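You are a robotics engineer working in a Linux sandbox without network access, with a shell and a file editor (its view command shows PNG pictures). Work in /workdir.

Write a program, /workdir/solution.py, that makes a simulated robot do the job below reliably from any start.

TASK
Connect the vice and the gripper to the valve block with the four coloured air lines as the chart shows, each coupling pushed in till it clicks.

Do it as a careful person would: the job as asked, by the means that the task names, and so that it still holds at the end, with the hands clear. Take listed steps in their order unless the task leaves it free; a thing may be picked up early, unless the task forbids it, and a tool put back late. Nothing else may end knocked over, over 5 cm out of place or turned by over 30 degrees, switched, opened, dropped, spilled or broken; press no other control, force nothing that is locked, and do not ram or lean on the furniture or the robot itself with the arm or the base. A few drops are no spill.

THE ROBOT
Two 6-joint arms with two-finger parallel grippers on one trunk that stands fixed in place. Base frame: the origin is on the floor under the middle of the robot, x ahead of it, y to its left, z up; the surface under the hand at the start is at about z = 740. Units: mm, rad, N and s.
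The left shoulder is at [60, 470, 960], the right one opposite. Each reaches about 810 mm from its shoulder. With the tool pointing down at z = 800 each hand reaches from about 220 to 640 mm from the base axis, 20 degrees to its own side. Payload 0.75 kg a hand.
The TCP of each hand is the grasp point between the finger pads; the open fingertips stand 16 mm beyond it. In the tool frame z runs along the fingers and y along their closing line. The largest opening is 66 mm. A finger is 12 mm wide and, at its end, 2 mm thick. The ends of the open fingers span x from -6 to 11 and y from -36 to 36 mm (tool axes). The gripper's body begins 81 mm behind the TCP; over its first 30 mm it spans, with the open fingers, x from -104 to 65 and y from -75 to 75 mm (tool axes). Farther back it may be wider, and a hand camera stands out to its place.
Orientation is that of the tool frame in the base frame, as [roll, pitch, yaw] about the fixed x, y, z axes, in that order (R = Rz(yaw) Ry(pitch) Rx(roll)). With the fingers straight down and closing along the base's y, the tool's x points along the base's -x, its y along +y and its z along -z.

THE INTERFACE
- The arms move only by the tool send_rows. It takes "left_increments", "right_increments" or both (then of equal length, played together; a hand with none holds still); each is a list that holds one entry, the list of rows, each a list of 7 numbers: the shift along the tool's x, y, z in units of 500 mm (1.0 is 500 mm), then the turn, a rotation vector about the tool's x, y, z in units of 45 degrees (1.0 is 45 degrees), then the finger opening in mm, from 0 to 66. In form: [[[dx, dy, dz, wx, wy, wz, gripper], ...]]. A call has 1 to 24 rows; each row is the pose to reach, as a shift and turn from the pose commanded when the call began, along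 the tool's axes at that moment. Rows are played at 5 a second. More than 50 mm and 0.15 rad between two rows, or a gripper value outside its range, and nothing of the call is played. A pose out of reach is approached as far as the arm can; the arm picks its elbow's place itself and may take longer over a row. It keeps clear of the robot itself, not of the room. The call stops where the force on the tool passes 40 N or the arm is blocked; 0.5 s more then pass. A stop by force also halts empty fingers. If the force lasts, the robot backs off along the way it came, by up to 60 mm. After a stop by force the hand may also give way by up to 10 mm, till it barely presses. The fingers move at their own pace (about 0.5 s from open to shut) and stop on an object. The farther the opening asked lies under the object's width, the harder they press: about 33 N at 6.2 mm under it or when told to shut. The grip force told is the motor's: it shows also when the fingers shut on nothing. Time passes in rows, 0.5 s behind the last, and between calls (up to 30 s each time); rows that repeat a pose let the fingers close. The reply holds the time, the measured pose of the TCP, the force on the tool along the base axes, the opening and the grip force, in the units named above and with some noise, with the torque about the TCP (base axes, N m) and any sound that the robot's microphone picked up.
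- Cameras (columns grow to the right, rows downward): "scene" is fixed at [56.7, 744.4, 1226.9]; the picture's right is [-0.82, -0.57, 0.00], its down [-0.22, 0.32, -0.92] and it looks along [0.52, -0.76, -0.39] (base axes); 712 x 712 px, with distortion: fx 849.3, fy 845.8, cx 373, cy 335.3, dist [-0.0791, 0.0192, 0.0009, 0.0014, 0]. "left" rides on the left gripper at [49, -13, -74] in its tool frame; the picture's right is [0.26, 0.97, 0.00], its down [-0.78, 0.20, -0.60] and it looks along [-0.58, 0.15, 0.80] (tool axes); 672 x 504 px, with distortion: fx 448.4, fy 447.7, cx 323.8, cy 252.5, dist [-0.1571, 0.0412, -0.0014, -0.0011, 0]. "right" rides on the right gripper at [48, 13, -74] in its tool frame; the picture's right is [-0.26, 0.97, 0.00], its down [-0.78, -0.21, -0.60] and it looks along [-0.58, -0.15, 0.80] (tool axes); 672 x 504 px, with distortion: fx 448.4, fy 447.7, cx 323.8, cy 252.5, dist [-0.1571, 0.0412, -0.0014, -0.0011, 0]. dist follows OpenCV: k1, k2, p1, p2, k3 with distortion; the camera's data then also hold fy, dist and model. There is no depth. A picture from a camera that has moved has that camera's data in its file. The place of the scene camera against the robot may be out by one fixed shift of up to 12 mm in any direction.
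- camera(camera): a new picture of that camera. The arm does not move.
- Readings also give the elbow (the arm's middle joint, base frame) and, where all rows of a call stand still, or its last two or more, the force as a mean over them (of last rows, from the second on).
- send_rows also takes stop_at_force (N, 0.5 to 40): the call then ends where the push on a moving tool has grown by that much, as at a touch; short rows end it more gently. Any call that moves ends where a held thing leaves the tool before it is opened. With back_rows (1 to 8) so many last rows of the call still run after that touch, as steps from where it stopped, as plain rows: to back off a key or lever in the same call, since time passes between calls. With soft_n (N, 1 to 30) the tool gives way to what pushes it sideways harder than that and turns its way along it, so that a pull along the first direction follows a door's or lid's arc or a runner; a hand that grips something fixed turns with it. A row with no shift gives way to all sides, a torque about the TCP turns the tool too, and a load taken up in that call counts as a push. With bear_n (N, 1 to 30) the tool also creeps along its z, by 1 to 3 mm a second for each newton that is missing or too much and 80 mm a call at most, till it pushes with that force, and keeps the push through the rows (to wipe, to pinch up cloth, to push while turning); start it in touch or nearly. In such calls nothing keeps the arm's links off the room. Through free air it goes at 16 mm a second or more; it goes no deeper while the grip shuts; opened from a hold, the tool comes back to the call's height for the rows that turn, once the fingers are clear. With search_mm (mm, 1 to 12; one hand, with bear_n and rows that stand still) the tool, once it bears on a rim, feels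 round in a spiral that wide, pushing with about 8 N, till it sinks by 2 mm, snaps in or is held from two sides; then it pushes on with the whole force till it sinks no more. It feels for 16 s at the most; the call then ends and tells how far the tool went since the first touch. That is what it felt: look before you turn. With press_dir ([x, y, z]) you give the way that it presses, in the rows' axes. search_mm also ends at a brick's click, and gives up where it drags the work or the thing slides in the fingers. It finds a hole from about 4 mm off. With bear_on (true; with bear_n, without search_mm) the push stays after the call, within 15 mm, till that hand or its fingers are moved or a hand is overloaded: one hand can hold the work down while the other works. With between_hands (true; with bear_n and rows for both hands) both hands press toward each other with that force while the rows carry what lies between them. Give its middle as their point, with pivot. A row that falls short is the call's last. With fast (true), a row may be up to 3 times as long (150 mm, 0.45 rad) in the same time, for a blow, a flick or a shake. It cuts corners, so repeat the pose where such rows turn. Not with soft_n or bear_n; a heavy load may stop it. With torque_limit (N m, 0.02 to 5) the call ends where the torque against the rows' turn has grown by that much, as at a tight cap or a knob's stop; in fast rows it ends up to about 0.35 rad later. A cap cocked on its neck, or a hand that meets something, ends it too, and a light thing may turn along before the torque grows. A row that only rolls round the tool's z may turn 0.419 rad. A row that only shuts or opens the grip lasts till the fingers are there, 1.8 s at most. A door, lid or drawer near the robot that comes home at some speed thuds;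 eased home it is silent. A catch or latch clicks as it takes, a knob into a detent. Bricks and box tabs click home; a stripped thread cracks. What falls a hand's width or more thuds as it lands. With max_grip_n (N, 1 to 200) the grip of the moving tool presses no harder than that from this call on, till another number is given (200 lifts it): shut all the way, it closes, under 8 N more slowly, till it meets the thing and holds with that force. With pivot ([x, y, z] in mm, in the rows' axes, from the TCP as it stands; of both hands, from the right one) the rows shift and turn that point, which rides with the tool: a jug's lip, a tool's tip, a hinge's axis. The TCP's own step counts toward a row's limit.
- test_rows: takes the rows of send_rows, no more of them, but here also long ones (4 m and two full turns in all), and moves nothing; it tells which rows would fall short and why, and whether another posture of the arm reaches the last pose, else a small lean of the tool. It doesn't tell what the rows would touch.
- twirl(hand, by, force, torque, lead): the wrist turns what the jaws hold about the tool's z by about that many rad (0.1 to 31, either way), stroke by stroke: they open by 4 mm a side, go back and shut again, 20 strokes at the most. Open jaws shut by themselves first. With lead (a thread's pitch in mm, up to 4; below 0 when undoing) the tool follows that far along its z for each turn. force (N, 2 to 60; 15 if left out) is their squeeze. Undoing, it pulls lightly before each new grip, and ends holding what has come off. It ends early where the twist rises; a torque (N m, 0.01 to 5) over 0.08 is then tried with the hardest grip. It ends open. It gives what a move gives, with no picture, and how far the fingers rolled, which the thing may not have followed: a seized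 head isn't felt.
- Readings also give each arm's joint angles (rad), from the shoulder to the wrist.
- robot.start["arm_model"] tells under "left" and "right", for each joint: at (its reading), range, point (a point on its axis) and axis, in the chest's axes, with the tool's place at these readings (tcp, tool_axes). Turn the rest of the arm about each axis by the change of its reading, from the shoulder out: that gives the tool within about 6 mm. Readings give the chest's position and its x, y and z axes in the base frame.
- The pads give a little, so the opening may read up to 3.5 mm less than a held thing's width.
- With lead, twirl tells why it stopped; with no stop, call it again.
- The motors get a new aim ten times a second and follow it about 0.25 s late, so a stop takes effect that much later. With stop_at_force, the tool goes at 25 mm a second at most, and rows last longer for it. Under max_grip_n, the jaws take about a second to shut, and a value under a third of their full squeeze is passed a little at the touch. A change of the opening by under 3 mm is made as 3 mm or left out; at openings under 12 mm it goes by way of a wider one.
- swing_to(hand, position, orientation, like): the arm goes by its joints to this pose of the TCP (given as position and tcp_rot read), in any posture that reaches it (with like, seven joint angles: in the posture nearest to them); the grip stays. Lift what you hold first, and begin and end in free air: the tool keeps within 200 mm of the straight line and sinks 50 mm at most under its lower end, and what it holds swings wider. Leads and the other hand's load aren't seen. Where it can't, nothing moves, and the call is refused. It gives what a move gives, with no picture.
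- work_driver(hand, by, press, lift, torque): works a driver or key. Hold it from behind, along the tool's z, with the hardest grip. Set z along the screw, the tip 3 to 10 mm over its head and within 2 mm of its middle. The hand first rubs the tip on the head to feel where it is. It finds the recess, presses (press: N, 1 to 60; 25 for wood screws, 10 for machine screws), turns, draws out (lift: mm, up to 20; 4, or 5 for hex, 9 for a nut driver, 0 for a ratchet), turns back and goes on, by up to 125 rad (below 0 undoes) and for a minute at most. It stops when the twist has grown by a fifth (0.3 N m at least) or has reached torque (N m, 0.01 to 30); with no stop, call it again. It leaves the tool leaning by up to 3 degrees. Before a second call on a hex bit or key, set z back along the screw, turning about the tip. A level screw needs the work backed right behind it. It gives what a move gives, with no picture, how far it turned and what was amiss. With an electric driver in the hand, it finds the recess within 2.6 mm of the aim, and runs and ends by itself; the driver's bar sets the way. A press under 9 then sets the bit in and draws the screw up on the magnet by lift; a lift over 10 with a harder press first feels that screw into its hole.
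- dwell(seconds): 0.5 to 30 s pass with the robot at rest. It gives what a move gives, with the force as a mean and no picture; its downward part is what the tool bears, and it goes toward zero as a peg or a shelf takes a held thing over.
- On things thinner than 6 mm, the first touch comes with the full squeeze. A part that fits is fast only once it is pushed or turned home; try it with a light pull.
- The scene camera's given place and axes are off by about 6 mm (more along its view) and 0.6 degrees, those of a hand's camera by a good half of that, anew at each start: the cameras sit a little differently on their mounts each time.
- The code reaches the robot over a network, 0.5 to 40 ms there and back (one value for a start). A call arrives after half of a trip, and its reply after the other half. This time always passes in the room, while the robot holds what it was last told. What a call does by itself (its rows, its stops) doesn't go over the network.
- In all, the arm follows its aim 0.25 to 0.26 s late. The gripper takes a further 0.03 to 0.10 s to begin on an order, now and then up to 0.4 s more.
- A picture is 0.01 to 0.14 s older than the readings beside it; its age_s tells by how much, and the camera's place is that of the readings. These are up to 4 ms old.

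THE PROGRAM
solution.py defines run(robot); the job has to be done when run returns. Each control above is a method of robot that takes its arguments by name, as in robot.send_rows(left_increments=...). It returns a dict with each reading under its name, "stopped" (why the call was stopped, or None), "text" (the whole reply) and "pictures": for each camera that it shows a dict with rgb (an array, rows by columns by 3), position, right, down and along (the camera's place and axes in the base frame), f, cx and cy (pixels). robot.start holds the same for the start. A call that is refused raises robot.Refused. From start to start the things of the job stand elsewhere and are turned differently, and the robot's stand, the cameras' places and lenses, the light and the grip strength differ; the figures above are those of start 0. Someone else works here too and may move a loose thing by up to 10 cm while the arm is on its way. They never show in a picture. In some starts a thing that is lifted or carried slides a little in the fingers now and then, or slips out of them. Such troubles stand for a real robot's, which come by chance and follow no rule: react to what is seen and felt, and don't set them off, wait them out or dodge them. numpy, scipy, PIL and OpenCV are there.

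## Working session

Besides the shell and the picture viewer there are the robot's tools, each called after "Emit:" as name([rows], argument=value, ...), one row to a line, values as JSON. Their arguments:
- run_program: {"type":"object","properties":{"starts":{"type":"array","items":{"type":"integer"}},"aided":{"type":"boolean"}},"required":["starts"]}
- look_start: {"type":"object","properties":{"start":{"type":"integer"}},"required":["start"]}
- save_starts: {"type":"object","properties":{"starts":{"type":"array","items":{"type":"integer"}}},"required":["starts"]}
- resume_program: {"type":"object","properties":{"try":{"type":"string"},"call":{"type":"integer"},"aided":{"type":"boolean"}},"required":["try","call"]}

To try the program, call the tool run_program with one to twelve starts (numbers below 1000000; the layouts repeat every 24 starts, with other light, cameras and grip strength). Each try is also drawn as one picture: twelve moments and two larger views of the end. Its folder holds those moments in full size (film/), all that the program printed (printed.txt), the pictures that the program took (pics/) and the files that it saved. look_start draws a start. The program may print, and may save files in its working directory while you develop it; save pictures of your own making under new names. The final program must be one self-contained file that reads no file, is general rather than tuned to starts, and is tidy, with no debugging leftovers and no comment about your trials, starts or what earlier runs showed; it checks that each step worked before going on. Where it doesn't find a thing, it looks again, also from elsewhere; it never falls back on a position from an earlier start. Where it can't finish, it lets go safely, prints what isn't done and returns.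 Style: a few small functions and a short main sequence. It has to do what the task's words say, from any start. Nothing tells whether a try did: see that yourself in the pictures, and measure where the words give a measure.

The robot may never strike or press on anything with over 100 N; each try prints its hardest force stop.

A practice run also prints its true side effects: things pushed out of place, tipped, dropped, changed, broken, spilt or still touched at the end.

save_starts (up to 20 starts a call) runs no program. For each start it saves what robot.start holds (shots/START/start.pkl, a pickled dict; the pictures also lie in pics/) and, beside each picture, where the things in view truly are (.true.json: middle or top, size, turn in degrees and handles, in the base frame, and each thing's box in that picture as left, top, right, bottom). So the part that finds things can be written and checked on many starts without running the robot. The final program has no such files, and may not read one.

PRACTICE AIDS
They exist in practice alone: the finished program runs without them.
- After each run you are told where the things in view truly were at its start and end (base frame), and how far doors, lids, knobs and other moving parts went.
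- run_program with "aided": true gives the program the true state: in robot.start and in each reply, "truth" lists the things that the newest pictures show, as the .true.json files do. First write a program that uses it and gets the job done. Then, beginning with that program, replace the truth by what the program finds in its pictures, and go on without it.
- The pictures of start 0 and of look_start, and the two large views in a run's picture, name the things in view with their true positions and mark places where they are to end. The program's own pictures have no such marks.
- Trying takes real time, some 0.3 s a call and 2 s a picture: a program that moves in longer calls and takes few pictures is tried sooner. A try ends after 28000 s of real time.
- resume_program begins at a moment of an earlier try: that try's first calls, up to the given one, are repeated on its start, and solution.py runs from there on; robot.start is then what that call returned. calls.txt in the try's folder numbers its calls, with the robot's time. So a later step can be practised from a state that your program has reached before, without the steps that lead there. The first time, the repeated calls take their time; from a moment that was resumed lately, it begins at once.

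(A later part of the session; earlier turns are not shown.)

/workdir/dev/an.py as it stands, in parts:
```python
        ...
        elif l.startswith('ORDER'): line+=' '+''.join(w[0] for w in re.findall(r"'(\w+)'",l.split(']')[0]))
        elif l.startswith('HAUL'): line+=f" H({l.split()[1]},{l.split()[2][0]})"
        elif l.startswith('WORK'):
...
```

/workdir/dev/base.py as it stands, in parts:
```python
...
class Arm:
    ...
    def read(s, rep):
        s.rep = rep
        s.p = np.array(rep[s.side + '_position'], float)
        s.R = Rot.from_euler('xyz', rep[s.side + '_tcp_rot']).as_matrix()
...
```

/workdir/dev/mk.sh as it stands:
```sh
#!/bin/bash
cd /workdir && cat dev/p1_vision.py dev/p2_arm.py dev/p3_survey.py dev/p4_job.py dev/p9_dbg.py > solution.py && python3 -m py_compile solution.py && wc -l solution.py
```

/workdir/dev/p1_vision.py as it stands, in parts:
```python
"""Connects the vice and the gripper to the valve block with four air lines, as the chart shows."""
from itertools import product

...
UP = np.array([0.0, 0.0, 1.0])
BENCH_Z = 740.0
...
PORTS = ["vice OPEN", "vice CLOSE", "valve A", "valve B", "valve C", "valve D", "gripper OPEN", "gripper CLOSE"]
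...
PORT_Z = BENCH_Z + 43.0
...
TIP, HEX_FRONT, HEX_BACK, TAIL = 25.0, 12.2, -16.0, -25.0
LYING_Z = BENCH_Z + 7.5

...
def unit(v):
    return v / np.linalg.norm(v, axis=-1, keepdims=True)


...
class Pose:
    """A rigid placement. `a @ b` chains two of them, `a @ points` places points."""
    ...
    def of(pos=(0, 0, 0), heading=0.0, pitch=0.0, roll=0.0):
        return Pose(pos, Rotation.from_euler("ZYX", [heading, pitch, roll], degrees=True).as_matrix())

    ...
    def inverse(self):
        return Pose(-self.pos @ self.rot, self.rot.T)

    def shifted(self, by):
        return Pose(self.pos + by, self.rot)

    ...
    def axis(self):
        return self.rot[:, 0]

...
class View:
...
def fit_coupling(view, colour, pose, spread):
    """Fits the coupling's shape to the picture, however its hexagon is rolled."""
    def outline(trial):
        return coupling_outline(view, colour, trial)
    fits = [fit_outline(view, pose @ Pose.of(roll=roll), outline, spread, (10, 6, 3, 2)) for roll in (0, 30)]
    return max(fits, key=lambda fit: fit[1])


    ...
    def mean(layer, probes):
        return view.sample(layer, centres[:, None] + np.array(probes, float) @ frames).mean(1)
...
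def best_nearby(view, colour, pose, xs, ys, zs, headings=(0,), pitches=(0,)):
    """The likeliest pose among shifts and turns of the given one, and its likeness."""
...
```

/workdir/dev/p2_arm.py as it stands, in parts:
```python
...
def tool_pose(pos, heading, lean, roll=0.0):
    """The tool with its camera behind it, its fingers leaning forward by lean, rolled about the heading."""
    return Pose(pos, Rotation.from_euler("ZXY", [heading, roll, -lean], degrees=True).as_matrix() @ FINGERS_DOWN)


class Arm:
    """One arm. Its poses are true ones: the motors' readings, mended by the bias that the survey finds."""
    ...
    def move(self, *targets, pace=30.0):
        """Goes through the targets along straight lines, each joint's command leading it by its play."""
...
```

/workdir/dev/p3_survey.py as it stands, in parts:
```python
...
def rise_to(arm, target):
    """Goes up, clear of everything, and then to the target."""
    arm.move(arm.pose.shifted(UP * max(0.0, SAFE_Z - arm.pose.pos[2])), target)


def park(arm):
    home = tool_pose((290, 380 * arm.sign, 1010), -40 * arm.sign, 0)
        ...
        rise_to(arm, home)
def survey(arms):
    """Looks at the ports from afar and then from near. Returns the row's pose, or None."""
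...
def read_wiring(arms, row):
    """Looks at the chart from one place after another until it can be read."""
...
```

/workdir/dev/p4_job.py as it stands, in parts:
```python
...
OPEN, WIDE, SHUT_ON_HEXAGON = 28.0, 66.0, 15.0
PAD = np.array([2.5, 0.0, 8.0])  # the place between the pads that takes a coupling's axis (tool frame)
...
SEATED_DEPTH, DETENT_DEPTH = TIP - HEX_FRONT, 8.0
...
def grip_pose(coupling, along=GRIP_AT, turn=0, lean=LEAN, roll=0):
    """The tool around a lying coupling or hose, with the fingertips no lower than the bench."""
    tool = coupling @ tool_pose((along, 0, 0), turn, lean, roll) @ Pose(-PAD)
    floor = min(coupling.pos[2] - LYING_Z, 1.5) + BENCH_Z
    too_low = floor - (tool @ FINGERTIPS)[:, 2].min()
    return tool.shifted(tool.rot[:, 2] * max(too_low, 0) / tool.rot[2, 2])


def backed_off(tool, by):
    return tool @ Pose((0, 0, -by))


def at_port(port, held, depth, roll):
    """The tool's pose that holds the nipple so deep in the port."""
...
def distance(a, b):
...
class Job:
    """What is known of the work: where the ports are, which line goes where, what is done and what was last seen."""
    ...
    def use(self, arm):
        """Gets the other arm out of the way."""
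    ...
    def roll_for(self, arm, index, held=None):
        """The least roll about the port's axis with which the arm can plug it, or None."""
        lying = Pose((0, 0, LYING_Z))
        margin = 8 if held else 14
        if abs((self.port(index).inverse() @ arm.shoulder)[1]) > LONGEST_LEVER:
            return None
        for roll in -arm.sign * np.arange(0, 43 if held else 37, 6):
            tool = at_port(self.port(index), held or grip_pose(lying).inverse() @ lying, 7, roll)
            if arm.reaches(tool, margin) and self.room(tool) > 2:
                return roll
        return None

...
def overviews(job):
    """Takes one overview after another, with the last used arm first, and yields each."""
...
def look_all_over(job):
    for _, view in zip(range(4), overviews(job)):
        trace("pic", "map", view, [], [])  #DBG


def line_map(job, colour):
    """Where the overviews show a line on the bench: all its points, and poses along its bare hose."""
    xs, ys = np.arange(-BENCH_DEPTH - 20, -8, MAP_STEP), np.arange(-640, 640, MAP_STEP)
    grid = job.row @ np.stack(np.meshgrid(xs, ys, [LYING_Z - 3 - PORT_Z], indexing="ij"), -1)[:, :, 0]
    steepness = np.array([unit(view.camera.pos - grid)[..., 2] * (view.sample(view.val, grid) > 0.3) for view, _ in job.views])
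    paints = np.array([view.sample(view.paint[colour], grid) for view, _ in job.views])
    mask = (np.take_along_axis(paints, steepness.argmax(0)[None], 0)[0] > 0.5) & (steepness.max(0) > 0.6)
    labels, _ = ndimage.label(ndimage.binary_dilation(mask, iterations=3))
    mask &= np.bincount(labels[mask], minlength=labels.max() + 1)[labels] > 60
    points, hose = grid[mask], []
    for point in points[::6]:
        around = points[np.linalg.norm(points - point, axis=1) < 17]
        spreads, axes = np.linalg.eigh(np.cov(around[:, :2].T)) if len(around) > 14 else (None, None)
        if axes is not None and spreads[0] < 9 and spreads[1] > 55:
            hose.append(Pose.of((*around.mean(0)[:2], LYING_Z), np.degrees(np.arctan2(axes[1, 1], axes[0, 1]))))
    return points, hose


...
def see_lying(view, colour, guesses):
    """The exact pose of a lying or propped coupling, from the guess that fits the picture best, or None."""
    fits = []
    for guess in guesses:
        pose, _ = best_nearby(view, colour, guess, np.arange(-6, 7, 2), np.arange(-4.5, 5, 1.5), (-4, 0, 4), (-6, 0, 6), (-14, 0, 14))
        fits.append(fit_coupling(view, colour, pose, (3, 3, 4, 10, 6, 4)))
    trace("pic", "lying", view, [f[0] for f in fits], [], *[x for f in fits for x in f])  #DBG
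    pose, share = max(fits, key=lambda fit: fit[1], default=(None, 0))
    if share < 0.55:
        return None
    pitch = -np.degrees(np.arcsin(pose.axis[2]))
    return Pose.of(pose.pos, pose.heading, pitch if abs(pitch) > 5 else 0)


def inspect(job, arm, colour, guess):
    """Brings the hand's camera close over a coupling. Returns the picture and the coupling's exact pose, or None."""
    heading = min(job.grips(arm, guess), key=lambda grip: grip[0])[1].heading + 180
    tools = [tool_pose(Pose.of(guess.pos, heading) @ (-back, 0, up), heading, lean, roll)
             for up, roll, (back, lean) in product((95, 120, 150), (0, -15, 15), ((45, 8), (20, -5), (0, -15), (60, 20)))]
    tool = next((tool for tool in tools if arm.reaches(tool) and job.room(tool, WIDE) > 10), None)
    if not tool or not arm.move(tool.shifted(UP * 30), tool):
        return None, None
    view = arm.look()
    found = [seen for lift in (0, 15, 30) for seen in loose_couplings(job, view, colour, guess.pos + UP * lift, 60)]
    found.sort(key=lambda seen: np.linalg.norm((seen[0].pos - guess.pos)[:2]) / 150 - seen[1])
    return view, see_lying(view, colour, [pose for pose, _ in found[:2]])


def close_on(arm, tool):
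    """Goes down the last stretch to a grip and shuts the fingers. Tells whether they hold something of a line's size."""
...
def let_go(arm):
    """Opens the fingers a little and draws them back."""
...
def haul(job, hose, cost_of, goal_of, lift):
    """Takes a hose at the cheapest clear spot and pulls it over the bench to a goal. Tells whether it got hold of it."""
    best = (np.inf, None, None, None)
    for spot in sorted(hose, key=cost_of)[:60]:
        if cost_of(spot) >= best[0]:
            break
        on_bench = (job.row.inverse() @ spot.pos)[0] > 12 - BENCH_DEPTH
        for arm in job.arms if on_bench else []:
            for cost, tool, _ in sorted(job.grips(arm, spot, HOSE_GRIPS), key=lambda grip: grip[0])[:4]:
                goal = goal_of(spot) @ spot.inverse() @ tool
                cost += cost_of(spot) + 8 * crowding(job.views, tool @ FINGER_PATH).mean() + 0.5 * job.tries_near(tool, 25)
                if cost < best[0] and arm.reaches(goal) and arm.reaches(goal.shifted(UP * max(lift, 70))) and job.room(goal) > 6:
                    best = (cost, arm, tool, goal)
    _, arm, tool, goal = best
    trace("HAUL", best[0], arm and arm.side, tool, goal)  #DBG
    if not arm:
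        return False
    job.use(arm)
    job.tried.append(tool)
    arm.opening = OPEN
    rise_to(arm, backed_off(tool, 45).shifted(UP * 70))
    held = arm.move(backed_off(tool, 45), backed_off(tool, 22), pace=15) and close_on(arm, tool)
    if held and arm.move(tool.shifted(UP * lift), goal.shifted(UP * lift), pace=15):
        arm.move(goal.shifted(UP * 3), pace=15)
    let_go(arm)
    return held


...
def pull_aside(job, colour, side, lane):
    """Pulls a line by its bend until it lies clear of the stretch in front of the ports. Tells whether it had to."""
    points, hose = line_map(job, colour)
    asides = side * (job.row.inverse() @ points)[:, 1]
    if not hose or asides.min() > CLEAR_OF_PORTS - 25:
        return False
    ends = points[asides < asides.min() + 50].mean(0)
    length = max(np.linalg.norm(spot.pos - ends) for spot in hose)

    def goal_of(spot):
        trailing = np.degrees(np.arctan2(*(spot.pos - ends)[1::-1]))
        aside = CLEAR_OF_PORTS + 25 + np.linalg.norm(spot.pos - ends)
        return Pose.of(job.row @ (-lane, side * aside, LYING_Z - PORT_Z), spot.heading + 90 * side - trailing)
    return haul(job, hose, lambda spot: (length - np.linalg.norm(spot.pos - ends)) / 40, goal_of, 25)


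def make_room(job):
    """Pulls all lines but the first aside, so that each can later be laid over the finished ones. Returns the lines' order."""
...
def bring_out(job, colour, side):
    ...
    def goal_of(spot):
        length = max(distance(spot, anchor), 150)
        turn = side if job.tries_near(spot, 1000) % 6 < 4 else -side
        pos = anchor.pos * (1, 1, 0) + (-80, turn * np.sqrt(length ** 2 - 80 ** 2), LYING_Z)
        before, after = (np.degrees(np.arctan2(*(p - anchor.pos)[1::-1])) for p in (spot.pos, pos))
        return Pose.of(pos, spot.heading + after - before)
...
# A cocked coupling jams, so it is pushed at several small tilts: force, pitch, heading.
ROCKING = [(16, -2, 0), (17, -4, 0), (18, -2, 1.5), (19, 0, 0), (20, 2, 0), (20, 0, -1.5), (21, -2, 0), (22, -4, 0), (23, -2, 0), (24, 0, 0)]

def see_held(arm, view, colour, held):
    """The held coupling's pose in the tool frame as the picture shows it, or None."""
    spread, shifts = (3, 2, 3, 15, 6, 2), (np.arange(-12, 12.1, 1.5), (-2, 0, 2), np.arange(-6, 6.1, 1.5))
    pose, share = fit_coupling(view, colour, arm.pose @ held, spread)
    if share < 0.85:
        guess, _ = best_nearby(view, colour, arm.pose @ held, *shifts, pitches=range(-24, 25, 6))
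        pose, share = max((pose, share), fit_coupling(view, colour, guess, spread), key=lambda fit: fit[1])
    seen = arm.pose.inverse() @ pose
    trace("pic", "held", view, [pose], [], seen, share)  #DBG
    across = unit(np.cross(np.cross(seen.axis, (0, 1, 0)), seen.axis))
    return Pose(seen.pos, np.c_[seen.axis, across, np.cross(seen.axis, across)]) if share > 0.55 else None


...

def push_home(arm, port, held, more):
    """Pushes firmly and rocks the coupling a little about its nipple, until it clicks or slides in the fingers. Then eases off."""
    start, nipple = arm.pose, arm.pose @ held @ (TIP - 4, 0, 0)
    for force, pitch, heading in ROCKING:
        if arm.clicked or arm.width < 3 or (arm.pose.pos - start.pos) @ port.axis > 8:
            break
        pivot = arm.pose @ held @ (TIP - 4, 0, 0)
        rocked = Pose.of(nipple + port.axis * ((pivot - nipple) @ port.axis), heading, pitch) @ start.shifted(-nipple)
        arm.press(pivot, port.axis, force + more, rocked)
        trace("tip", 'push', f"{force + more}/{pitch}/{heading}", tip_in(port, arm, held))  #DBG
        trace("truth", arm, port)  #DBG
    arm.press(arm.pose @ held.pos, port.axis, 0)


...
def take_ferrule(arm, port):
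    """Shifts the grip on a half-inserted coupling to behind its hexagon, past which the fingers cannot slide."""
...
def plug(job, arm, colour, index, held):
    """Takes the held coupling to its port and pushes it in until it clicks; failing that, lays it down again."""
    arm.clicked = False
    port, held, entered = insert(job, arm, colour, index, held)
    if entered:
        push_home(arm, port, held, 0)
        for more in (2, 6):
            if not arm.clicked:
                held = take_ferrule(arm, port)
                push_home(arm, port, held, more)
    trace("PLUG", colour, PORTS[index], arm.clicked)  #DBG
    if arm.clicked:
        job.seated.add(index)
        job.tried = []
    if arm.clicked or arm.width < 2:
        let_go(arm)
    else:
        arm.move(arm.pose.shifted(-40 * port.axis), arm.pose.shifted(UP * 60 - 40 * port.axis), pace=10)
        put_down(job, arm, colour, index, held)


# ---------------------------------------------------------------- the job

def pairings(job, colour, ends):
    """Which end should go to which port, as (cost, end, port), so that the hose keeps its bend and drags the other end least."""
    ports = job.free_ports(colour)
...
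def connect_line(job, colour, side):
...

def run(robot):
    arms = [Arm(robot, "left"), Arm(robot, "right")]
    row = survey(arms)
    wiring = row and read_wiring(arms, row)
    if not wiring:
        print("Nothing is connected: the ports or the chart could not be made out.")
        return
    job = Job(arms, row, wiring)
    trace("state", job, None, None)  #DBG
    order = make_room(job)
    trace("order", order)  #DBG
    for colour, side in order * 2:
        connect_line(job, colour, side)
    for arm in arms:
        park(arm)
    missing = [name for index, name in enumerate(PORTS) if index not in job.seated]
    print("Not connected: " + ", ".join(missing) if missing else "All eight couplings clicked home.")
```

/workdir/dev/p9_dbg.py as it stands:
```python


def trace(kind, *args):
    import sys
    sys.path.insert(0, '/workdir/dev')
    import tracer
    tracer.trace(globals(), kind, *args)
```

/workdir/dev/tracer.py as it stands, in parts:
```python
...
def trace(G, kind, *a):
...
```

```bash
cd /workdir; cp dev/p4_job.py dev/old_p4_job_v2.py; python3 - <<'EOF'
import re
p='dev/p4_job.py'; s=open(p).read()
def rep(a,b):
    global s
    assert s.count(a)==1,(s.count(a),a)
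    s=s.replace(a,b)

rep('''ROCKING = [(16, -2, 0), (17, -4, 0), (18, -2, 1.5), (19, 0, 0), (20, 2, 0), (20, 0, -1.5), (21, -2, 0), (22, -4, 0), (23, -2, 0), (24, 0, 0)]''',
    '''ROCKING = [(20, -1.5, 0), (21, -3, 0), (21, 1, 1.5), (22, -1, 0), (23, -3, 0), (22, 1, -1.5), (24, -1, 0), (25, -3, 0)]''')

rep('''    tool = coupling @ tool_pose((along, 0, 0), turn, lean, roll) @ Pose(-PAD)
    floor''','''    coupling = coupling.shifted(UP * (HOSE_Z - LYING_Z) * (along < TAIL - 5))
    tool = coupling @ tool_pose((along, 0, 0), turn, lean, roll) @ Pose(-PAD)
    floor''')
rep('''hose.append(Pose.of((*around.mean(0)[:2], LYING_Z), np''','''hose.append(Pose.of((*around.mean(0)[:2], HOSE_Z), np''')
rep('''[LYING_Z - 3 - PORT_Z]''','''[HOSE_Z - PORT_Z]''')
rep('''job.row @ (-lane, side * aside, LYING_Z - PORT_Z)''','''job.row @ (-lane, side * aside, HOSE_Z - PORT_Z)''')
rep('''- 80 ** 2), LYING_Z)''','''- 80 ** 2), HOSE_Z)''')
rep('''    points, hose = line_map(job, colour)
    anchor''','''    _, hose = line_map(job, colour)
    anchor''')
rep('''Tells whether it got hold of it."""
    best''','''Tells whether it found one."""
    best''')
rep('''        arm.move(goal.shifted(UP * 3), pace=15)
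    let_go(arm)
    return held''','''        arm.move(goal.shifted(UP * 6), pace=15)
    let_go(arm)
    return True''')
rep('''    for _, view in zip(range(4), overviews(job)):
        trace("pic", "map", view, [], [])  #DBG
''','''    """Renews the overviews of both halves of the bench."""
    list(islice(overviews(job), 4))
    [trace("pic", "map", view, [], []) for view, _ in job.views]  #DBG
''')

rep('''    for guess in guesses:
        pose, _ = best_nearby(view, colour, guess, np.arange(-6, 7, 2), np.arange(-4.5, 5, 1.5), (-4, 0, 4), (-6, 0, 6), (-14, 0, 14))
        fits.append(fit_coupling(view, colour, pose, (3, 3, 4, 10, 6, 4)))
''','''    for guess in guesses:
        likeliest, _ = best_nearby(view, colour, guess, np.arange(-6, 7, 2), np.arange(-4.5, 5, 1.5), (-4, 0, 4), (-6, 0, 6), (-14, 0, 14))
        for start in (likeliest, guess):
            if all(share < 0.9 for _, share in fits):
                fits.append(fit_coupling(view, colour, start, (3, 3, 4, 10, 6, 4)))
''')
rep('''[pose for pose, _ in found[:2]])''','''[pose for pose, _ in found[:2]] + [guess])''')

rep('''    across = unit(np.cross(np.cross(seen.axis, (0, 1, 0)), seen.axis))
    return Pose(seen.pos, np.c_[seen.axis, across, np.cross(seen.axis, across)]) if share > 0.55 else None
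''','''    at_pads = seen.pos + seen.axis * (PAD[0] - seen.pos[0]) / seen.axis[0]
    if share < 0.55 or at_pads[2] > 18.3:
        return None
    across = unit(np.cross(np.cross(seen.axis, (0, 1, 0)), seen.axis))
    return Pose(seen.pos, np.c_[seen.axis, across, np.cross(seen.axis, across)])
''')
rep('''as the picture shows it, or None."""
    spread, shifts''','''as the picture shows it, or None, also if it sits too near the fingertips."""
    spread, shifts''')

rep('''def push_home(arm, port, held, more):''','''def push_home(arm, port, held, more, rocking=ROCKING):''')
rep('''in ROCKING:
        if arm.clicked or arm.width < 3 or''','''in rocking:
        if arm.clicked or arm.width < 5.8 or''')
rep('''            if not arm.clicked:
                held = take_ferrule(arm, port)''','''            if not arm.clicked and arm.width > 5.8:
                held = take_ferrule(arm, port)''')
rep('''    if arm.clicked or arm.width < 2:
        let_go(arm)''','''    if arm.clicked or arm.width < 2:
        let_go(arm)''')

rep('''

# ---------------------------------------------------------------- the job
''','''

def confirm(job, index):
    """Takes a seated coupling once more and pushes it home, in case its hose was tugged. If it has come out, it counts as loose."""
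    port = job.port(index)
    arm = min(job.arms, key=lambda arm: distance(Pose(arm.shoulder), port))
    roll = job.roll_for(arm, index)
    trace("CONFIRM", arm.side, PORTS[index], roll)  #DBG
    if roll is None:
        return
    tool = at_port(port, PLAIN_HOLD, SEATED_DEPTH - 2, roll)
    job.use(arm)
    arm.opening, arm.clicked = OPEN, False
    rise_to(arm, backed_off(tool, 60))
    if arm.move(backed_off(tool, 22), pace=15) and close_on(arm, tool):
        push_home(arm, port, PLAIN_HOLD, 0, ROCKING[:4])
    elif arm.width <= 2:
        job.seated.remove(index)
    let_go(arm)


# ---------------------------------------------------------------- the job
''')
rep('''def backed_off(tool, by):''','''PLAIN_HOLD = grip_pose(Pose((0, 0, LYING_Z))).inverse() @ Pose((0, 0, LYING_Z))


def backed_off(tool, by):''')
rep('''        lying = Pose((0, 0, LYING_Z))
        margin''','''        margin''')
rep('''held or grip_pose(lying).inverse() @ lying, 7''','''held or PLAIN_HOLD, 7''')

i=s.index('def run(robot):')
s=s[:i]+'''def connect_all(job):
    """Connects line after line, then makes sure of each coupling, and goes round again for any that is missing."""
    order = make_room(job)
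    trace("order", order)  #DBG
    for _ in range(3):
        for colour, side in order:
            connect_line(job, colour, side)
        trace("state", job, None, None)  #DBG
        for index in sorted(job.seated):
            confirm(job, index)
        if len(job.seated) == len(PORTS):
            break


def run(robot):
    arms, job = [Arm(robot, "left"), Arm(robot, "right")], None
    try:
        row = survey(arms)
        wiring = row and read_wiring(arms, row)
        if wiring:
            job = Job(arms, row, wiring)
            trace("state", job, None, None)  #DBG
            connect_all(job)
        else:
            print("The ports or the chart could not be made out.")
    except robot.Refused as refusal:
        print(f"A move was refused: {refusal}")
        for arm in arms:
            let_go(arm)
    for arm in arms:
        park(arm)
    missing = [name for index, name in enumerate(PORTS) if not job or index not in job.seated]
    print("Not connected: " + ", ".join(missing) if missing else "All eight couplings clicked home.")
'''
open(p,'w').write(s)

p='dev/p1_vision.py'; s=open(p).read()
rep('from itertools import product','from itertools import islice, product')
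rep('LYING_Z = BENCH_Z + 7.5','LYING_Z, HOSE_Z = BENCH_Z + 7.5, BENCH_Z + 4.0')
open(p,'w').write(s)

p='dev/an.py'; s=open(p).read()
rep('''        elif l.startswith('HAUL')''','''        elif l.startswith('CONFIRM'): line+=f"\\n   conf {' '.join(l.split()[1:])}"
        elif l.startswith('HAUL')''')
open(p,'w').write(s)
EOF
dev/mk.sh; sed -n '/^def plug/,/^def confirm/p' dev/p4_job.py
```

```text
1237 solution.py
def plug(job, arm, colour, index, held):
    """Takes the held coupling to its port and pushes it in until it clicks; failing that, lays it down again."""
    arm.clicked = False
    port, held, entered = insert(job, arm, colour, index, held)
    if entered:
        push_home(arm, port, held, 0)
        for more in (2, 6):
            if not arm.clicked and arm.width > 5.8:
                held = take_ferrule(arm, port)
                push_home(arm, port, held, more)
    trace("PLUG", colour, PORTS[index], arm.clicked)  #DBG
    if arm.clicked:
        job.seated.add(index)
        job.tried = []
    if arm.clicked or arm.width < 2:
        let_go(arm)
    else:
        arm.move(arm.pose.shifted(-40 * port.axis), arm.pose.shifted(UP * 60 - 40 * port.axis), pace=10)
        put_down(job, arm, colour, index, held)


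def confirm(job, index):
```

```bash
cd /workdir; python3 - <<'EOF'
p='dev/p4_job.py'; s=open(p).read()
a='''            if not arm.clicked and arm.width > 5.8:
'''
assert s.count(a)==1
s=s.replace(a,'''            if not arm.clicked:
''')
open(p,'w').write(s)
EOF
dev/mk.sh
```

```text
1237 solution.py
```

Emit:
run_program(starts=[10,11,12,15])

```text
start 10: the program ran to its end; ended at 873 s after 512 calls; force stops 0; side effects: none; picture: runs/027_start10/film.png
truly, at the start (base frame, mm): blue air line middle [440.0, 350.0, 744.0]; blue coupling middle [393.0, 213.0, 747.0], turned 55.0 degrees; blue coupling middle [441.0, 205.0, 747.0], turned 94.0 degrees; yellow air line middle [375.0, -40.0, 747.0]; yellow coupling middle [395.0, 105.0, 747.0], turned -10.0 degrees; yellow coupling middle [445.0, 85.0, 748.0], turned -104.0 degrees; red air line middle [455.0, -151.0, 744.0]; red coupling middle [396.0, -16.0, 747.0], turned 96.0 degrees; red coupling middle [472.0, -7.0, 747.0], turned 138.0 degrees; green air line middle [249.0, 399.0, 744.0]; green coupling middle [268.0, 257.0, 747.0], turned 158.0 degrees; green coupling middle [314.0, 271.0, 747.0], turned 139.0 degrees
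truly, at the end (base frame, mm): blue air line middle [354.0, 154.0, 764.0]; blue coupling middle [483.0, 40.0, 782.0], turned 100.0 degrees; blue coupling middle [483.0, 276.0, 782.0], turned 91.0 degrees; yellow air line middle [354.0, 203.0, 764.0]; yellow coupling middle [483.0, 324.0, 782.0], turned 90.0 degrees; yellow coupling middle [483.0, 80.0, 782.0], turned 52.0 degrees; red air line middle [355.0, -2.0, 763.0]; red coupling middle [483.0, 120.0, 782.0], turned -89.0 degrees; red coupling middle [483.0, -124.0, 782.0], turned 87.0 degrees; green air line middle [354.0, 42.0, 764.0]; green coupling middle [483.0, -76.0, 782.0], turned -102.0 degrees; green coupling middle [483.0, 160.0, 782.0], turned 89.0 degrees
All eight couplings clicked home.

start 11: the program ran to its end; ended at 953 s after 547 calls; force stops 0; side effects: none; picture: runs/027_start11/film.png
truly, at the start (base frame, mm): blue air line middle [517.0, 280.0, 746.0]; blue coupling middle [434.0, 168.0, 747.0], turned 92.0 degrees; blue coupling middle [474.0, 141.0, 747.0], turned 23.0 degrees; yellow air line middle [413.0, -304.0, 745.0]; yellow coupling middle [383.0, -163.0, 748.0], turned -86.0 degrees; yellow coupling middle [432.0, -160.0, 747.0], turned 150.0 degrees; red air line middle [380.0, -168.0, 744.0]; red coupling middle [429.0, -33.0, 747.0], turned 64.0 degrees; red coupling middle [471.0, -57.0, 747.0], turned 83.0 degrees; green air line middle [377.0, 187.0, 744.0]; green coupling middle [337.0, 49.0, 747.0], turned 99.0 degrees; green coupling middle [385.0, 44.0, 747.0], turned 73.0 degrees
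truly, at the end (base frame, mm): blue air line middle [402.0, 49.0, 764.0]; blue coupling middle [533.0, -60.0, 782.0], turned -89.0 degrees; blue coupling middle [533.0, 176.0, 782.0], turned 168.0 degrees; yellow air line middle [404.0, 103.0, 764.0]; yellow coupling middle [533.0, 224.0, 782.0], turned 84.0 degrees; yellow coupling middle [533.0, -20.0, 782.0], turned 88.0 degrees; red air line middle [405.0, -101.0, 765.0]; red coupling middle [533.0, 20.0, 782.0], turned 89.0 degrees; red coupling middle [533.0, -224.0, 782.0], turned 77.0 degrees; green air line middle [404.0, -57.0, 762.0]; green coupling middle [533.0, -176.0, 782.0], turned -99.0 degrees; green coupling middle [533.0, 60.0, 782.0], turned -85.0 degrees
All eight couplings clicked home.

start 12: the program ran to its end; ended at 969 s after 558 calls; force stops 3, the hardest at 40 N; side effects: none; picture: runs/027_start12/film.png
truly, at the start (base frame, mm): blue air line middle [408.0, 224.0, 744.0]; blue coupling middle [364.0, 88.0, 747.0], turned 69.0 degrees; blue coupling middle [411.0, 78.0, 747.0], turned 71.0 degrees; yellow air line middle [226.0, -259.0, 745.0]; yellow coupling middle [197.0, -122.0, 749.0], turned -73.0 degrees; yellow coupling middle [232.0, -118.0, 747.0], turned -12.0 degrees; red air line middle [339.0, -136.0, 744.0]; red coupling middle [330.0, 5.0, 747.0], turned 129.0 degrees; red coupling middle [378.0, 4.0, 747.0], turned 65.0 degrees; green air line middle [249.0, 294.0, 744.0]; green coupling middle [240.0, 150.0, 747.0], turned 114.0 degrees; green coupling middle [288.0, 155.0, 747.0], turned 83.0 degrees
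truly, at the end (base frame, mm): blue air line middle [303.0, 103.0, 765.0]; blue coupling middle [433.0, -10.0, 782.0], turned 104.0 degrees; blue coupling middle [433.0, 226.0, 782.0], turned 91.0 degrees; yellow air line middle [349.0, 154.0, 780.0]; yellow coupling middle [433.0, 273.0, 782.0], turned 94.0 degrees; yellow coupling middle [433.0, 30.0, 782.0], turned -94.0 degrees; red air line middle [305.0, -49.0, 765.0]; red coupling middle [433.0, 70.0, 782.0], turned -85.0 degrees; red coupling middle [433.0, -174.0, 782.0], turned 87.0 degrees; green air line middle [304.0, -7.0, 760.0]; green coupling middle [433.0, -126.0, 782.0], turned -92.0 degrees; green coupling middle [433.0, 110.0, 782.0], turned -95.0 degrees
All eight couplings clicked home.

start 15: the program ran to its end; ended at 926 s after 522 calls; force stops 1, the hardest at 40 N; side effects: none; picture: runs/027_start15/film.png
truly, at the start (base frame, mm): blue air line middle [487.0, 197.0, 745.0]; blue coupling middle [423.0, 72.0, 747.0], turned 10.0 degrees; blue coupling middle [467.0, 52.0, 747.0], turned 73.0 degrees; yellow air line middle [293.0, -219.0, 744.0]; yellow coupling middle [302.0, -75.0, 747.0], turned 6.0 degrees; yellow coupling middle [349.0, -85.0, 747.0], turned 52.0 degrees; red air line middle [508.0, -248.0, 744.0]; red coupling middle [429.0, -130.0, 747.0], turned 115.0 degrees; red coupling middle [471.0, -108.0, 747.0], turned 126.0 degrees; green air line middle [424.0, 111.0, 744.0]; green coupling middle [401.0, -31.0, 747.0], turned 108.0 degrees; green coupling middle [449.0, -30.0, 747.0], turned 77.0 degrees
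truly, at the end (base frame, mm): blue air line middle [403.0, 51.0, 764.0]; blue coupling middle [533.0, -60.0, 782.0], turned -100.0 degrees; blue coupling middle [533.0, 176.0, 782.0], turned 108.0 degrees; yellow air line middle [405.0, 103.0, 760.0]; yellow coupling middle [533.0, 224.0, 782.0], turned -45.0 degrees; yellow coupling middle [533.0, -20.0, 781.0], turned -86.0 degrees; red air line middle [405.0, -98.0, 765.0]; red coupling middle [533.0, 20.0, 782.0], turned 87.0 degrees; red coupling middle [533.0, -224.0, 782.0], turned 88.0 degrees; green air line middle [404.0, -57.0, 761.0]; green coupling middle [533.0, -176.0, 782.0], turned -94.0 degrees; green coupling middle [533.0, 60.0, 782.0], turned 97.0 degrees
All eight couplings clicked home.
```

```bash
cd /workdir; python3 dev/an.py '027_*'
```

```text
===== 027_start10
@35 p15 yrgb H(0.02,r) w5 H(0.0,l) w5 H(0.37,l) w5
@110 p31 l yellow 388,48,80>vO/0 c0.0 w15 f 20/-1.5/0 21/-3/0 [slip] 21/1/1.5 R9 22/-1.5/0 23/-3/0 23/1/1.5 * 24/-1/0 OK
@149 p37 l yellow 446,98,-40>C/0 c0.0 w15 f * 20/-1.5/0 OK
@175 p43 r red 390,-191,92>B/None c0.0 w15 put0.55
@190 p46 r red 445,-150,-16>gC/0 c0.0 w15 f * 20/-1.5/0 OK
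@217 p52 l red 391,49,42>B/0 c0.12 w13 f 20/-1.5/0 * 21/-3/0 OK
@245 p58 l green 258,388,-98>gO/None c0.98 w13 put0.82
@261 p61 l green 300,256,66>A/0 c1.19! w7 put0.34
@280 p64 l green 356,199,30>A/0 c0.0 w15 f * 20/-1.5/0 OK
@310 p71 r green 379,-62,-44>gO/0 c0.0 w15 f 20/-1.5/0 * 21/-3/0 OK
@341 p78 l blue 383,396,-90>D/0 c0.0 w15 f 20/-1.5/0 * 21/-3/0 OK
@369 p84 l blue 453,338,50>vC/0 c1.34! w5 put0.32
@384 p86 l blue 361,409,72>vC/0 c0.0 w15 f 20/-1.5/0 21/-3/0 21/1/1.5 * 22/-1/0 OK
@414 p92
   conf left vice OPEN 0 w14 20/-1.5/0 21/-3/0 21/1/1.5 22/-1/0
   conf left vice CLOSE 0 w13 20/-1.5/0 21/-3/0 21/1/1.5 22/-1/0
   conf left valve A 0 w15 20/-1.5/0 21/-3/0 21/1/1.5 22/-1/0
   conf left valve B 0 w13 20/-1.5/0 21/-3/0 21/1/1.5 22/-1/0
   conf left valve C 0 w15 20/-1.5/0 21/-3/0 21/1/1.5 22/-1/0
   conf left valve D 0 w15 20/-1.5/0 21/-3/0 21/1/1.5 22/-1/0
   conf right gripper OPEN 0 w15 20/-1.5/0 21/-3/0 21/1/1.5 22/-1/0
   conf right gripper CLOSE 0 w15 20/-1.5/0 21/-3/0 21/1/1.5 22/-1/0
===== 027_start11
@35 p15 ygbr H(0.0,l) w5 H(0.02,r) w5 H(0.0,l) w5
@108 p31 r yellow 388,-181,90>vO/None c0.0 w15 put0.71
@123 p34 r yellow 484,-116,-20>C/12 c0.0 w15 f 20/-1.5/0 * 21/-3/0 OK
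@154 p41 l yellow 459,96,38>vO/0 c0.0 w15 f 20/-1.5/0 21/-3/0 21/1/1.5 * 22/-1/0 OK
@187 p48 l green 344,290,-90>gO/None c0.0 w15 put0.83
@202 p51 l green 447,220,42>A/-6 c1.24! w7 put0.32
@221 p54 l green 436,74,6>A/-6 c0.0 w15 f 20/-1.5/0 * 21/-3/0 OK
@252 p61 r green 436,-80,-42>gO/0 c0.0 w15 f 20/-1.5/0 * 21/-3/0 OK
@283 p68 l blue 444,302,-108>D/None c0.0 w15 put0.7
@298 p71 l blue 485,205,38>vC/0 c0.67 w14 FAIL put0.31
@326 p79 r blue 437,-86,-46>D/0 c0.0 w15 f 20/-1.5/0 21/-3/0 21/1/1.5 22/-1/0 * OK
@359 p86 l blue 441,123,30>vC/0 c0.0 w15 f 20/-1.5/0 * 21/-3/0 OK
@390 p93 r red 328,-303,98>B/24 c0.0 w15 f 20/-1.5/0 21/-3/0 21/1/1.5 * 22/-1/0 OK
@420 p99 r red 467,-229,-50>gC/0 c0.0 w15 f 20/-1.5/0 * 21/-3/0 OK
@448 p105
   conf left vice OPEN 0 w15 20/-1.5/0 21/-3/0 21/1/1.5 22/-1/0
   conf left vice CLOSE 0 w15 20/-1.5/0 21/-3/0 21/1/1.5 22/-1/0
   conf left valve A -6 w15 20/-1.5/0 21/-3/0 21/1/1.5 22/-1/0
   conf left valve B -18 w14 20/-1.5/0 21/-3/0 21/1/1.5 22/-1/0
   conf right valve C 12 w15 20/-1.5/0 21/-3/0 21/1/1.5 22/-1/0
   conf right valve D 0 w15 20/-1.5/0 21/-3/0 21/1/1.5 22/-1/0
   conf right gripper OPEN 0 w15 20/-1.5/0 21/-3/0 21/1/1.5 22/-1/0
   conf right gripper CLOSE 0 w15 20/-1.5/0 21/-3/0 21/1/1.5 22/-1/0
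===== 027_start12
@35 p15 ygrb H(0.0,l) w12 H(0.0,r) w18 H(0.39,l) w5
@108 p31 r yellow 196,-123,110>vO/None c2.08! w14 put0.72
@122 p33 l yellow 305,93,-40>C/0 c0.0 w15 f * 20/-1.5/0 OK
@151 p40 l yellow 335,197,70>vO/0 c0.0 w15 f 20/-1.5/0 * 21/-3/0 OK
@179 p46 l green 236,338,-90>gO/None c1.21 w14 put0.8
@195 p49 l green 313,188,50>A/0 c0.31 w16 FAIL put0.43
@222 p56 l green 373,125,10>A/0 c0.0 w25
@238 p60 r green 333,-104,-48>gO/0 c0.0 w15 f 20/-1.5/0 * 21/-3/0 OK
@269 p67 l green 376,115,44>A/0 c0.0 w15 f * 20/-1.5/0 OK
@296 p73 r red 299,-258,100>B/None c0.0 w15 put0.58
@311 p76 r red 394,-220,-20>gC/0 c0.0 w15 f 20/-1.5/0 * 21/-3/0 OK
@339 p82 l red 346,2,28>B/0 c1.2! w4 put0.52
@354 p84 l red 355,-15,40>B/0 c0.0 w15 f * 20/-1.5/0 OK
@381 p90 l blue 352,349,-92>D/0 c0.0 w15 f 20/-1.5/0 * 21/-3/0 OK
@409 p96 l blue 380,253,34>vC/0 c0.0
@424 p101 l blue 376,248,48>vC/0 c0.08 w15 f 20/-1.5/0 * 21/-3/0 OK
@460 p110
   conf left vice OPEN 0 w15 20/-1.5/0 21/-3/0 21/1/1.5 22/-1/0
   conf left vice CLOSE 0 w16 20/-1.5/0 21/-3/0 21/1/1.5 22/-1/0
   conf left valve A 0 w15 20/-1.5/0 21/-3/0 21/1/1.5 22/-1/0
   conf left valve B 0 w15 20/-1.5/0 21/-3/0 21/1/1.5 22/-1/0
   conf left valve C 0 w15 20/-1.5/0 21/-3/0 21/1/1.5 22/-1/0
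   conf right valve D 0 w15 20/-1.5/0 21/-3/0 21/1/1.5 22/-1/0
   conf right gripper OPEN 0 w15 20/-1.5/0 21/-3/0 21/1/1.5 22/-1/0
   conf right gripper CLOSE 0 w15 20/-1.5/0 21/-3/0 21/1/1.5 22/-1/0
===== 027_start15
@35 p15 ygbr H(0.34,r) w5 H(0.0,l) w5 H(0.46,l) w15
@108 p31 r yellow 259,-300,-86>C/12
@124 p36 l yellow 304,-72,80>vO/0 c1.0! w15 put0.55
@145 p40 l yellow 438,226,22>vO/0 c0.0 w15 f 20/-1.5/0 * 21/-3/0 OK
@173 p46 l yellow 422,-33,-60>C/-24 c0.0 w15 f 20/-1.5/0 21/-3/0 21/1/1.5 * 22/-1/0 OK
@202 p52 l green 371,293,-90>gO/None c0.0 w15 put0.81
@217 p55 l green 446,317,62>A/0 c0.0 w15 f f 20/-1.5/0 * 21/-3/0 OK
@260 p65 r green 431,-88,-40>gO/0 c0.0 w15 f 20/-1.5/0 * 21/-3/0 OK
@291 p72 l blue 537,278,-72>vC/0 c0.0 w16 f 20/-1.5/0 * 21/-3/0 OK
@324 p80 l blue 317,135,-110>D/None c1.2! w4 put0.47
@338 p82 r blue 407,-92,-66>D/0 c0.0 w15 f * 20/-1.5/0 OK
@368 p89 r red 446,-293,100>B/24 c0.0 w15 f 20/-1.5/0 * 21/-3/0 OK
@396 p95 r red 483,-201,-32>gC/0 c0.3 w15 f * 20/-1.5/0 OK
@423 p101
   conf left vice OPEN 0 w15 20/-1.5/0 21/-3/0 21/1/1.5 22/-1/0
   conf left vice CLOSE 0 w15 20/-1.5/0 21/-3/0 21/1/1.5 22/-1/0
   conf left valve A 0 w16 20/-1.5/0 21/-3/0 21/1/1.5 22/-1/0
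   conf left valve B -12 w14 20/-1.5/0 21/-3/0 21/1/1.5 22/-1/0
   conf right valve C 12 w14 20/-1.5/0 21/-3/0 21/1/1.5 22/-1/0
   conf right valve D 0 w15 20/-1.5/0 21/-3/0 21/1/1.5 22/-1/0
   conf right gripper OPEN 0 w16 20/-1.5/0 21/-3/0 21/1/1.5 22/-1/0
   conf right gripper CLOSE 0 w15 20/-1.5/0 21/-3/0 21/1/1.5 22/-1/0
```

View /workdir/runs/027_start12/film.png

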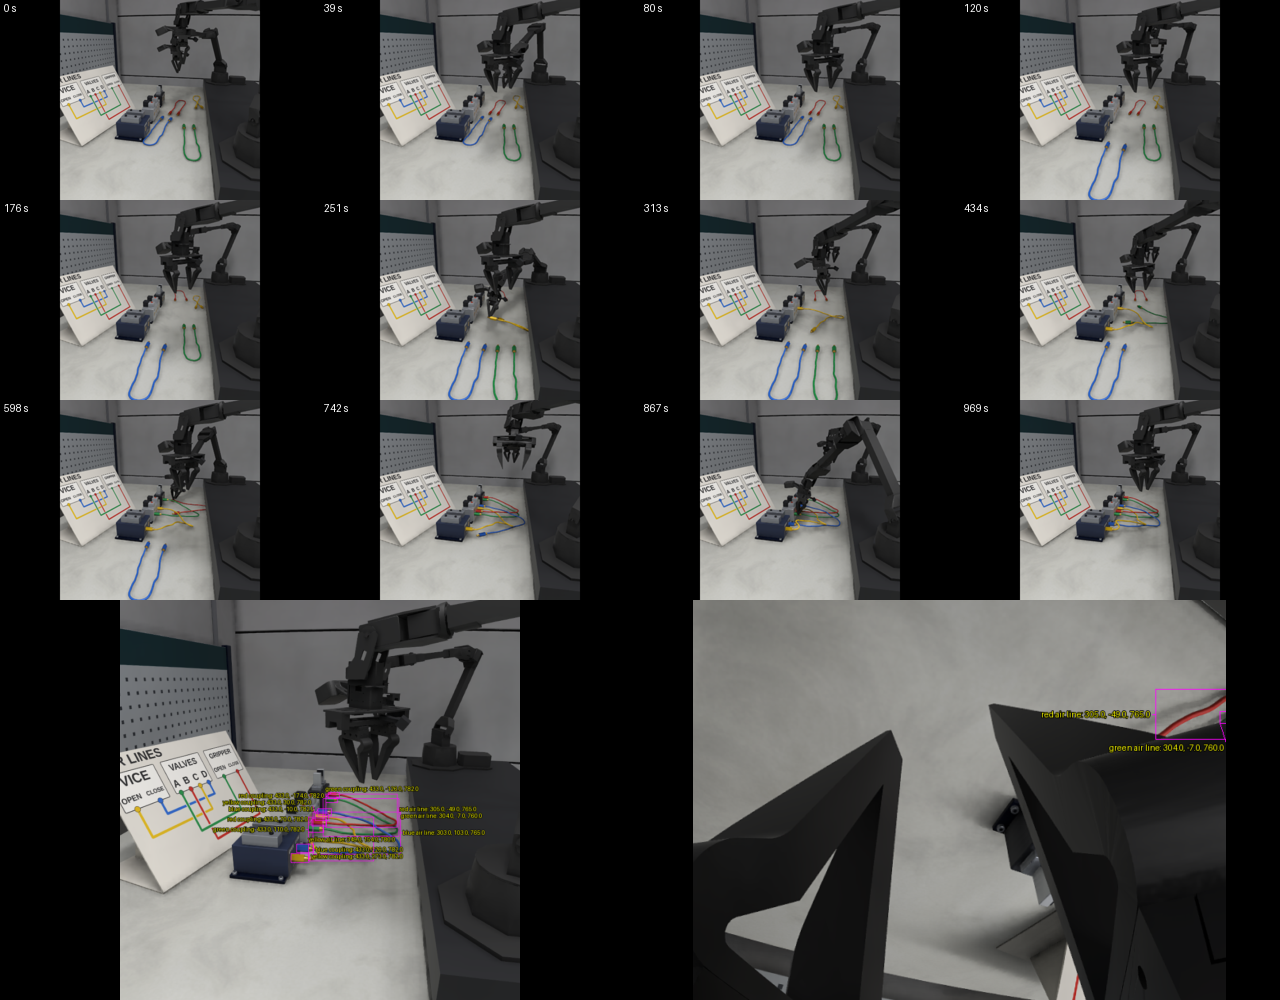

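```bash
cd /workdir; head -5 runs/027_start12/calls.txt | cut -c1-300; grep -n -i "force\|stop" runs/027_start12/calls.txt | cut -c1-200 | head; grep -n -A12 "^HAUL" runs/027_start12/log.txt | cut -c1-220;  grep -n -A12 "^HAUL" runs/027_start15/log.txt | cut -c1-220 | tail -14
```

```text
1 1.6 s send_rows
2 1.6 s camera
3 4.4 s send_rows
4 6.2 s send_rows
5 6.2 s camera
61:HAUL 0.0 left [425.6 334.2 755.1] hpr[168.5  18.  180. ] [383.6 592.3 755.1] hpr[ 176.4   18.  -180. ]
62-    mv l t=89.5 [412. 337. 868.] [-12.   0.  18.] err [-2.2  2.3 -5. ] 1.2 F[ 2.3 -0.5  3.6] w28.0
63-    mv l t=91.8 [419. 336. 776.] [-12.   0.  18.] err [ 1.2 -0.1  0.4] 0.2 F[-4.9  1.9  3.7] w28.0
64-    mv l t=93.0 [423. 335. 764.] [-12.   0.  18.] err [ 1.7 -0.2  0.3] 0.6 F[-3.9  1.3  4.5] w28.0
65-    mv l t=94.1 [425. 334. 756.] [-12.   0.  18.] err [-0.6  0.4  3.5] 0.5 F[-15.3   6.2  17.8] w28.0
66-gripped 12.4 0.0
67-    mv l t=99.9 [384. 592. 780.] [-4.  0. 18.] err [-0.6 -5.4 -5.2] 1.0 F[-4.4 -2.7  3. ] w5.2
68-    mv l t=100.8 [384. 592. 761.] [-4.  0. 18.] err [1.  0.6 0.9] 0.1 F[-2.  -1.5  4.4] w5.2
69-    mv l t=103.7 [371. 594. 805.] [-3. -0. 18.] err [1.5 0.5 2.7] 0.7 F[ 5.4  1.7 -4.9] w28.0
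70-    mv l t=109.9 [ 263.  300. 1063.] [-88.   0. -24.] err [-2.1  0.3 -4.6] 1.4 F[-3.3  4.5 -4.5] w66.0
71-    mv l t=113.7 [ 290.  380. 1010.] [-40.   0.  -0.] err [ 0.5 -0.1  2. ] 0.8 F[ 4.9 -2.4  2.4] w66.0
72-    mv r t=117.5 [ 261. -200. 1063.] [ 88.   0. -24.] err [ 1.6  1.3 -5.6] 1.2 F[-4.5 -6.8 -4. ] w66.0
73-    mv r t=119.9 [ 260. -370. 1063.] [ 88.   0. -24.] err [-1.8 -0.8  1.4] 0.6 F[3.7 5.3 2.9] w66.0
--
80:HAUL 0.0 right [ 335.  -242.3  755.1] hpr[-178.9   18.  -180. ] [ 378.6 -486.   755.1] hpr[-174.1   18.  -180. ]
81-    mv l t=131.1 [ 290.  380. 1010.] [-40.   0.  -0.] err [ 0.7  1.  -0.8] 0.4 F[ 5.8 -1.8  3. ] w66.0
82-    mv r t=134.5 [ 321. -243.  868.] [ 1.  0. 18.] err [ 0.5 -4.  -3.5] 1.0 F[-3.8 -3.3  1.7] w28.0
83-    mv r t=136.8 [ 328. -242.  776.] [ 1.  0. 18.] err [0.7 2.3 0.4] 0.5 F[-3.5 -3.1  3.5] w28.0
84-    mv r t=137.9 [ 332. -242.  764.] [ 1.  0. 18.] err [ 0.1 -0.1 -0. ] 0.1 F[-3.4 -3.8  4.4] w28.0
85-    mv r t=139.1 [ 335. -242.  756.] [ 1.  0. 18.] err [-0.4  0.5  2.7] 0.2 F[-12.3  -8.1  21. ] w28.8
86-gripped 17.6 0.0
87-    mv r t=144.7 [ 379. -486.  780.] [ 6.  0. 18.] err [-4.6  3.5 -4.6] 0.8 F[-5.1  0.3  2. ] w5.2
88-    mv r t=145.8 [ 379. -486.  761.] [ 6.  0. 18.] err [ 0.2 -0.1  1.6] 0.5 F[-4.   0.3  3.7] w5.2
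89-    mv r t=148.6 [ 366. -488.  806.] [ 6. -0. 18.] err [ 0.2 -1.   0.5] 0.6 F[ 6.  -0.6 -5.6] w28.0
90-    mv r t=154.7 [ 261. -200. 1063.] [ 88.   0. -24.] err [-0.3 -0.8 -4.2] 1.0 F[-3.4 -6.4 -3.5] w66.0
91-    mv r t=158.5 [ 290. -380. 1010.] [40.  0. -0.] err [-0.9  0.1  2. ] 0.8 F[5.4 2.4 1.8] w66.0
92-    mv l t=162.3 [ 263.  300. 1063.] [-88.   0. -24.] err [ 1.7  0.3 -4.5] 1.1 F[-3.9  4.2 -4. ] w66.0
--
100:HAUL 0.39 left [265.3 382.7 755.1] hpr[-62.3  18.  180. ] [279.9 569.  755.1] hpr[-62.  18. 180.]
101-    mv r t=175.9 [ 290. -380. 1010.] [40.  0. -0.] err [-0.7  0.9  0.3] 0.4 F[5.4 2.5 3. ] w66.0
102-    mv l t=183.9 [272. 370. 868.] [118.   0.  18.] err [-0.2 -0.8 -2. ] 0.9 F[-4.7  2.8 -0.8] w28.0
103-    mv l t=186.2 [268. 377. 776.] [118.   0.  18.] err [ 1.9 -0.9  0.3] 0.5 F[ 1.4 -2.2  2.4] w28.0
104-    mv l t=187.4 [267. 380. 764.] [118.   0.  18.] err [0.2 0.5 0.3] 0.3 F[ 1.6 -1.2  2.2] w28.0
105-    mv l t=188.5 [265. 382. 756.] [118.   0.  18.] err [ 0.8 -1.1  3.8] 0.6 F[ 2.  -3.1 22.9] w28.0
106-gripped 4.8 31.0
107-    mv l t=193.9 [280. 569. 780.] [118.   0.  18.] err [-1.9 -2.6 -6. ] 0.7 F[-5.2 -0.8  1.8] w4.8
108-    mv l t=194.8 [280. 569. 761.] [118.   0.  18.] err [-0.6  0.4  0.8] 0.5 F[-4.  -1.7  4.4] w5.2
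109-    mv l t=197.7 [287. 557. 804.] [118.  -0.  18.] err [0.5 0.8 0.3] 0.3 F[-2.1  0.5 -5.8] w28.0
110-    mv l t=208.2 [ 263.  300. 1063.] [-88.   0. -24.] err [ 0.2 -0.8 -5.1] 1.6 F[-4.1  5.7 -3.1] w66.0
111-    mv l t=212.0 [ 290.  380. 1010.] [-40.   0.  -0.] err [-1.  -0.6  3.4] 1.4 F[ 5.4 -2.1  2. ] w66.0
112-    mv r t=215.5 [ 261. -200. 1063.] [ 88.   0. -24.] err [ 1.2 -0.6 -4.1] 1.0 F[-3.2 -6.9 -4.1] w66.0
--
101:HAUL 0.46 left [406.4 294.3 756.7] hpr[-111.4   17.6 -167.4] [375.5 521.4 756.7] hpr[-116.6   17.6 -167.4]
102-    mv l t=190.1 [392. 286. 869.] [ 65. -12.  18.] err [2.6 1.3 1.5] 0.5 F[-4.2  4.6  0.6] w28.1
103-    mv l t=192.4 [400. 290. 777.] [ 65. -12.  18.] err [-1.  -1.2  1.1] 0.2 F[-4.8  2.7  3.5] w28.1
104-    mv l t=193.6 [404. 293. 765.] [ 65. -12.  18.] err [ 1.9 -0.6  0.6] 0.5 F[-3.1  1.2  3.9] w28.1
105-    mv l t=194.9 [406. 294. 758.] [ 65. -12.  18.] err [-0.  -1.1  4.2] 0.4 F[-13.8   6.3  21.3] w28.9
106-gripped 14.8 0.0
107-    mv l t=200.3 [375. 521. 782.] [ 60. -12.  18.] err [-0.8 -2.7 -0.9] 0.4 F[ 6.7  0.1 -2.5] w4.9
108-    mv l t=201.4 [375. 521. 763.] [ 60. -12.  18.] err [ 0.3 -0.1 -1.2] 0.8 F[-3.7 -0.7  3.1] w4.9
109-    mv l t=204.6 [363. 513. 804.] [ 59. -12.  17.] err [-1.3  1.3  1.5] 0.8 F[ 5.8  1.2 -5.9] w27.7
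110-    mv l t=213.3 [ 363.  250. 1063.] [-88.   0. -24.] err [-1.3 -0.2 -5. ] 0.8 F[-5.5  5.2 -4. ] w65.7
111-    mv l t=217.2 [ 290.  380. 1010.] [-40.   0.  -0.] err [ 0.3 -0.6  2.6] 0.8 F[ 5.3 -2.8  2.2] w65.7
112-    mv r t=220.9 [ 361. -250. 1063.] [ 88.   0. -24.] err [ 1.4  0.4 -5.9] 1.1 F[-5.7 -6.8 -3.7] w66.1
113-    mv r t=223.4 [ 361. -420. 1063.] [ 88.   0. -24.] err [-0.1  1.8 -0.6] 0.7 F[6.9 4.9 2.1] w66.1
```

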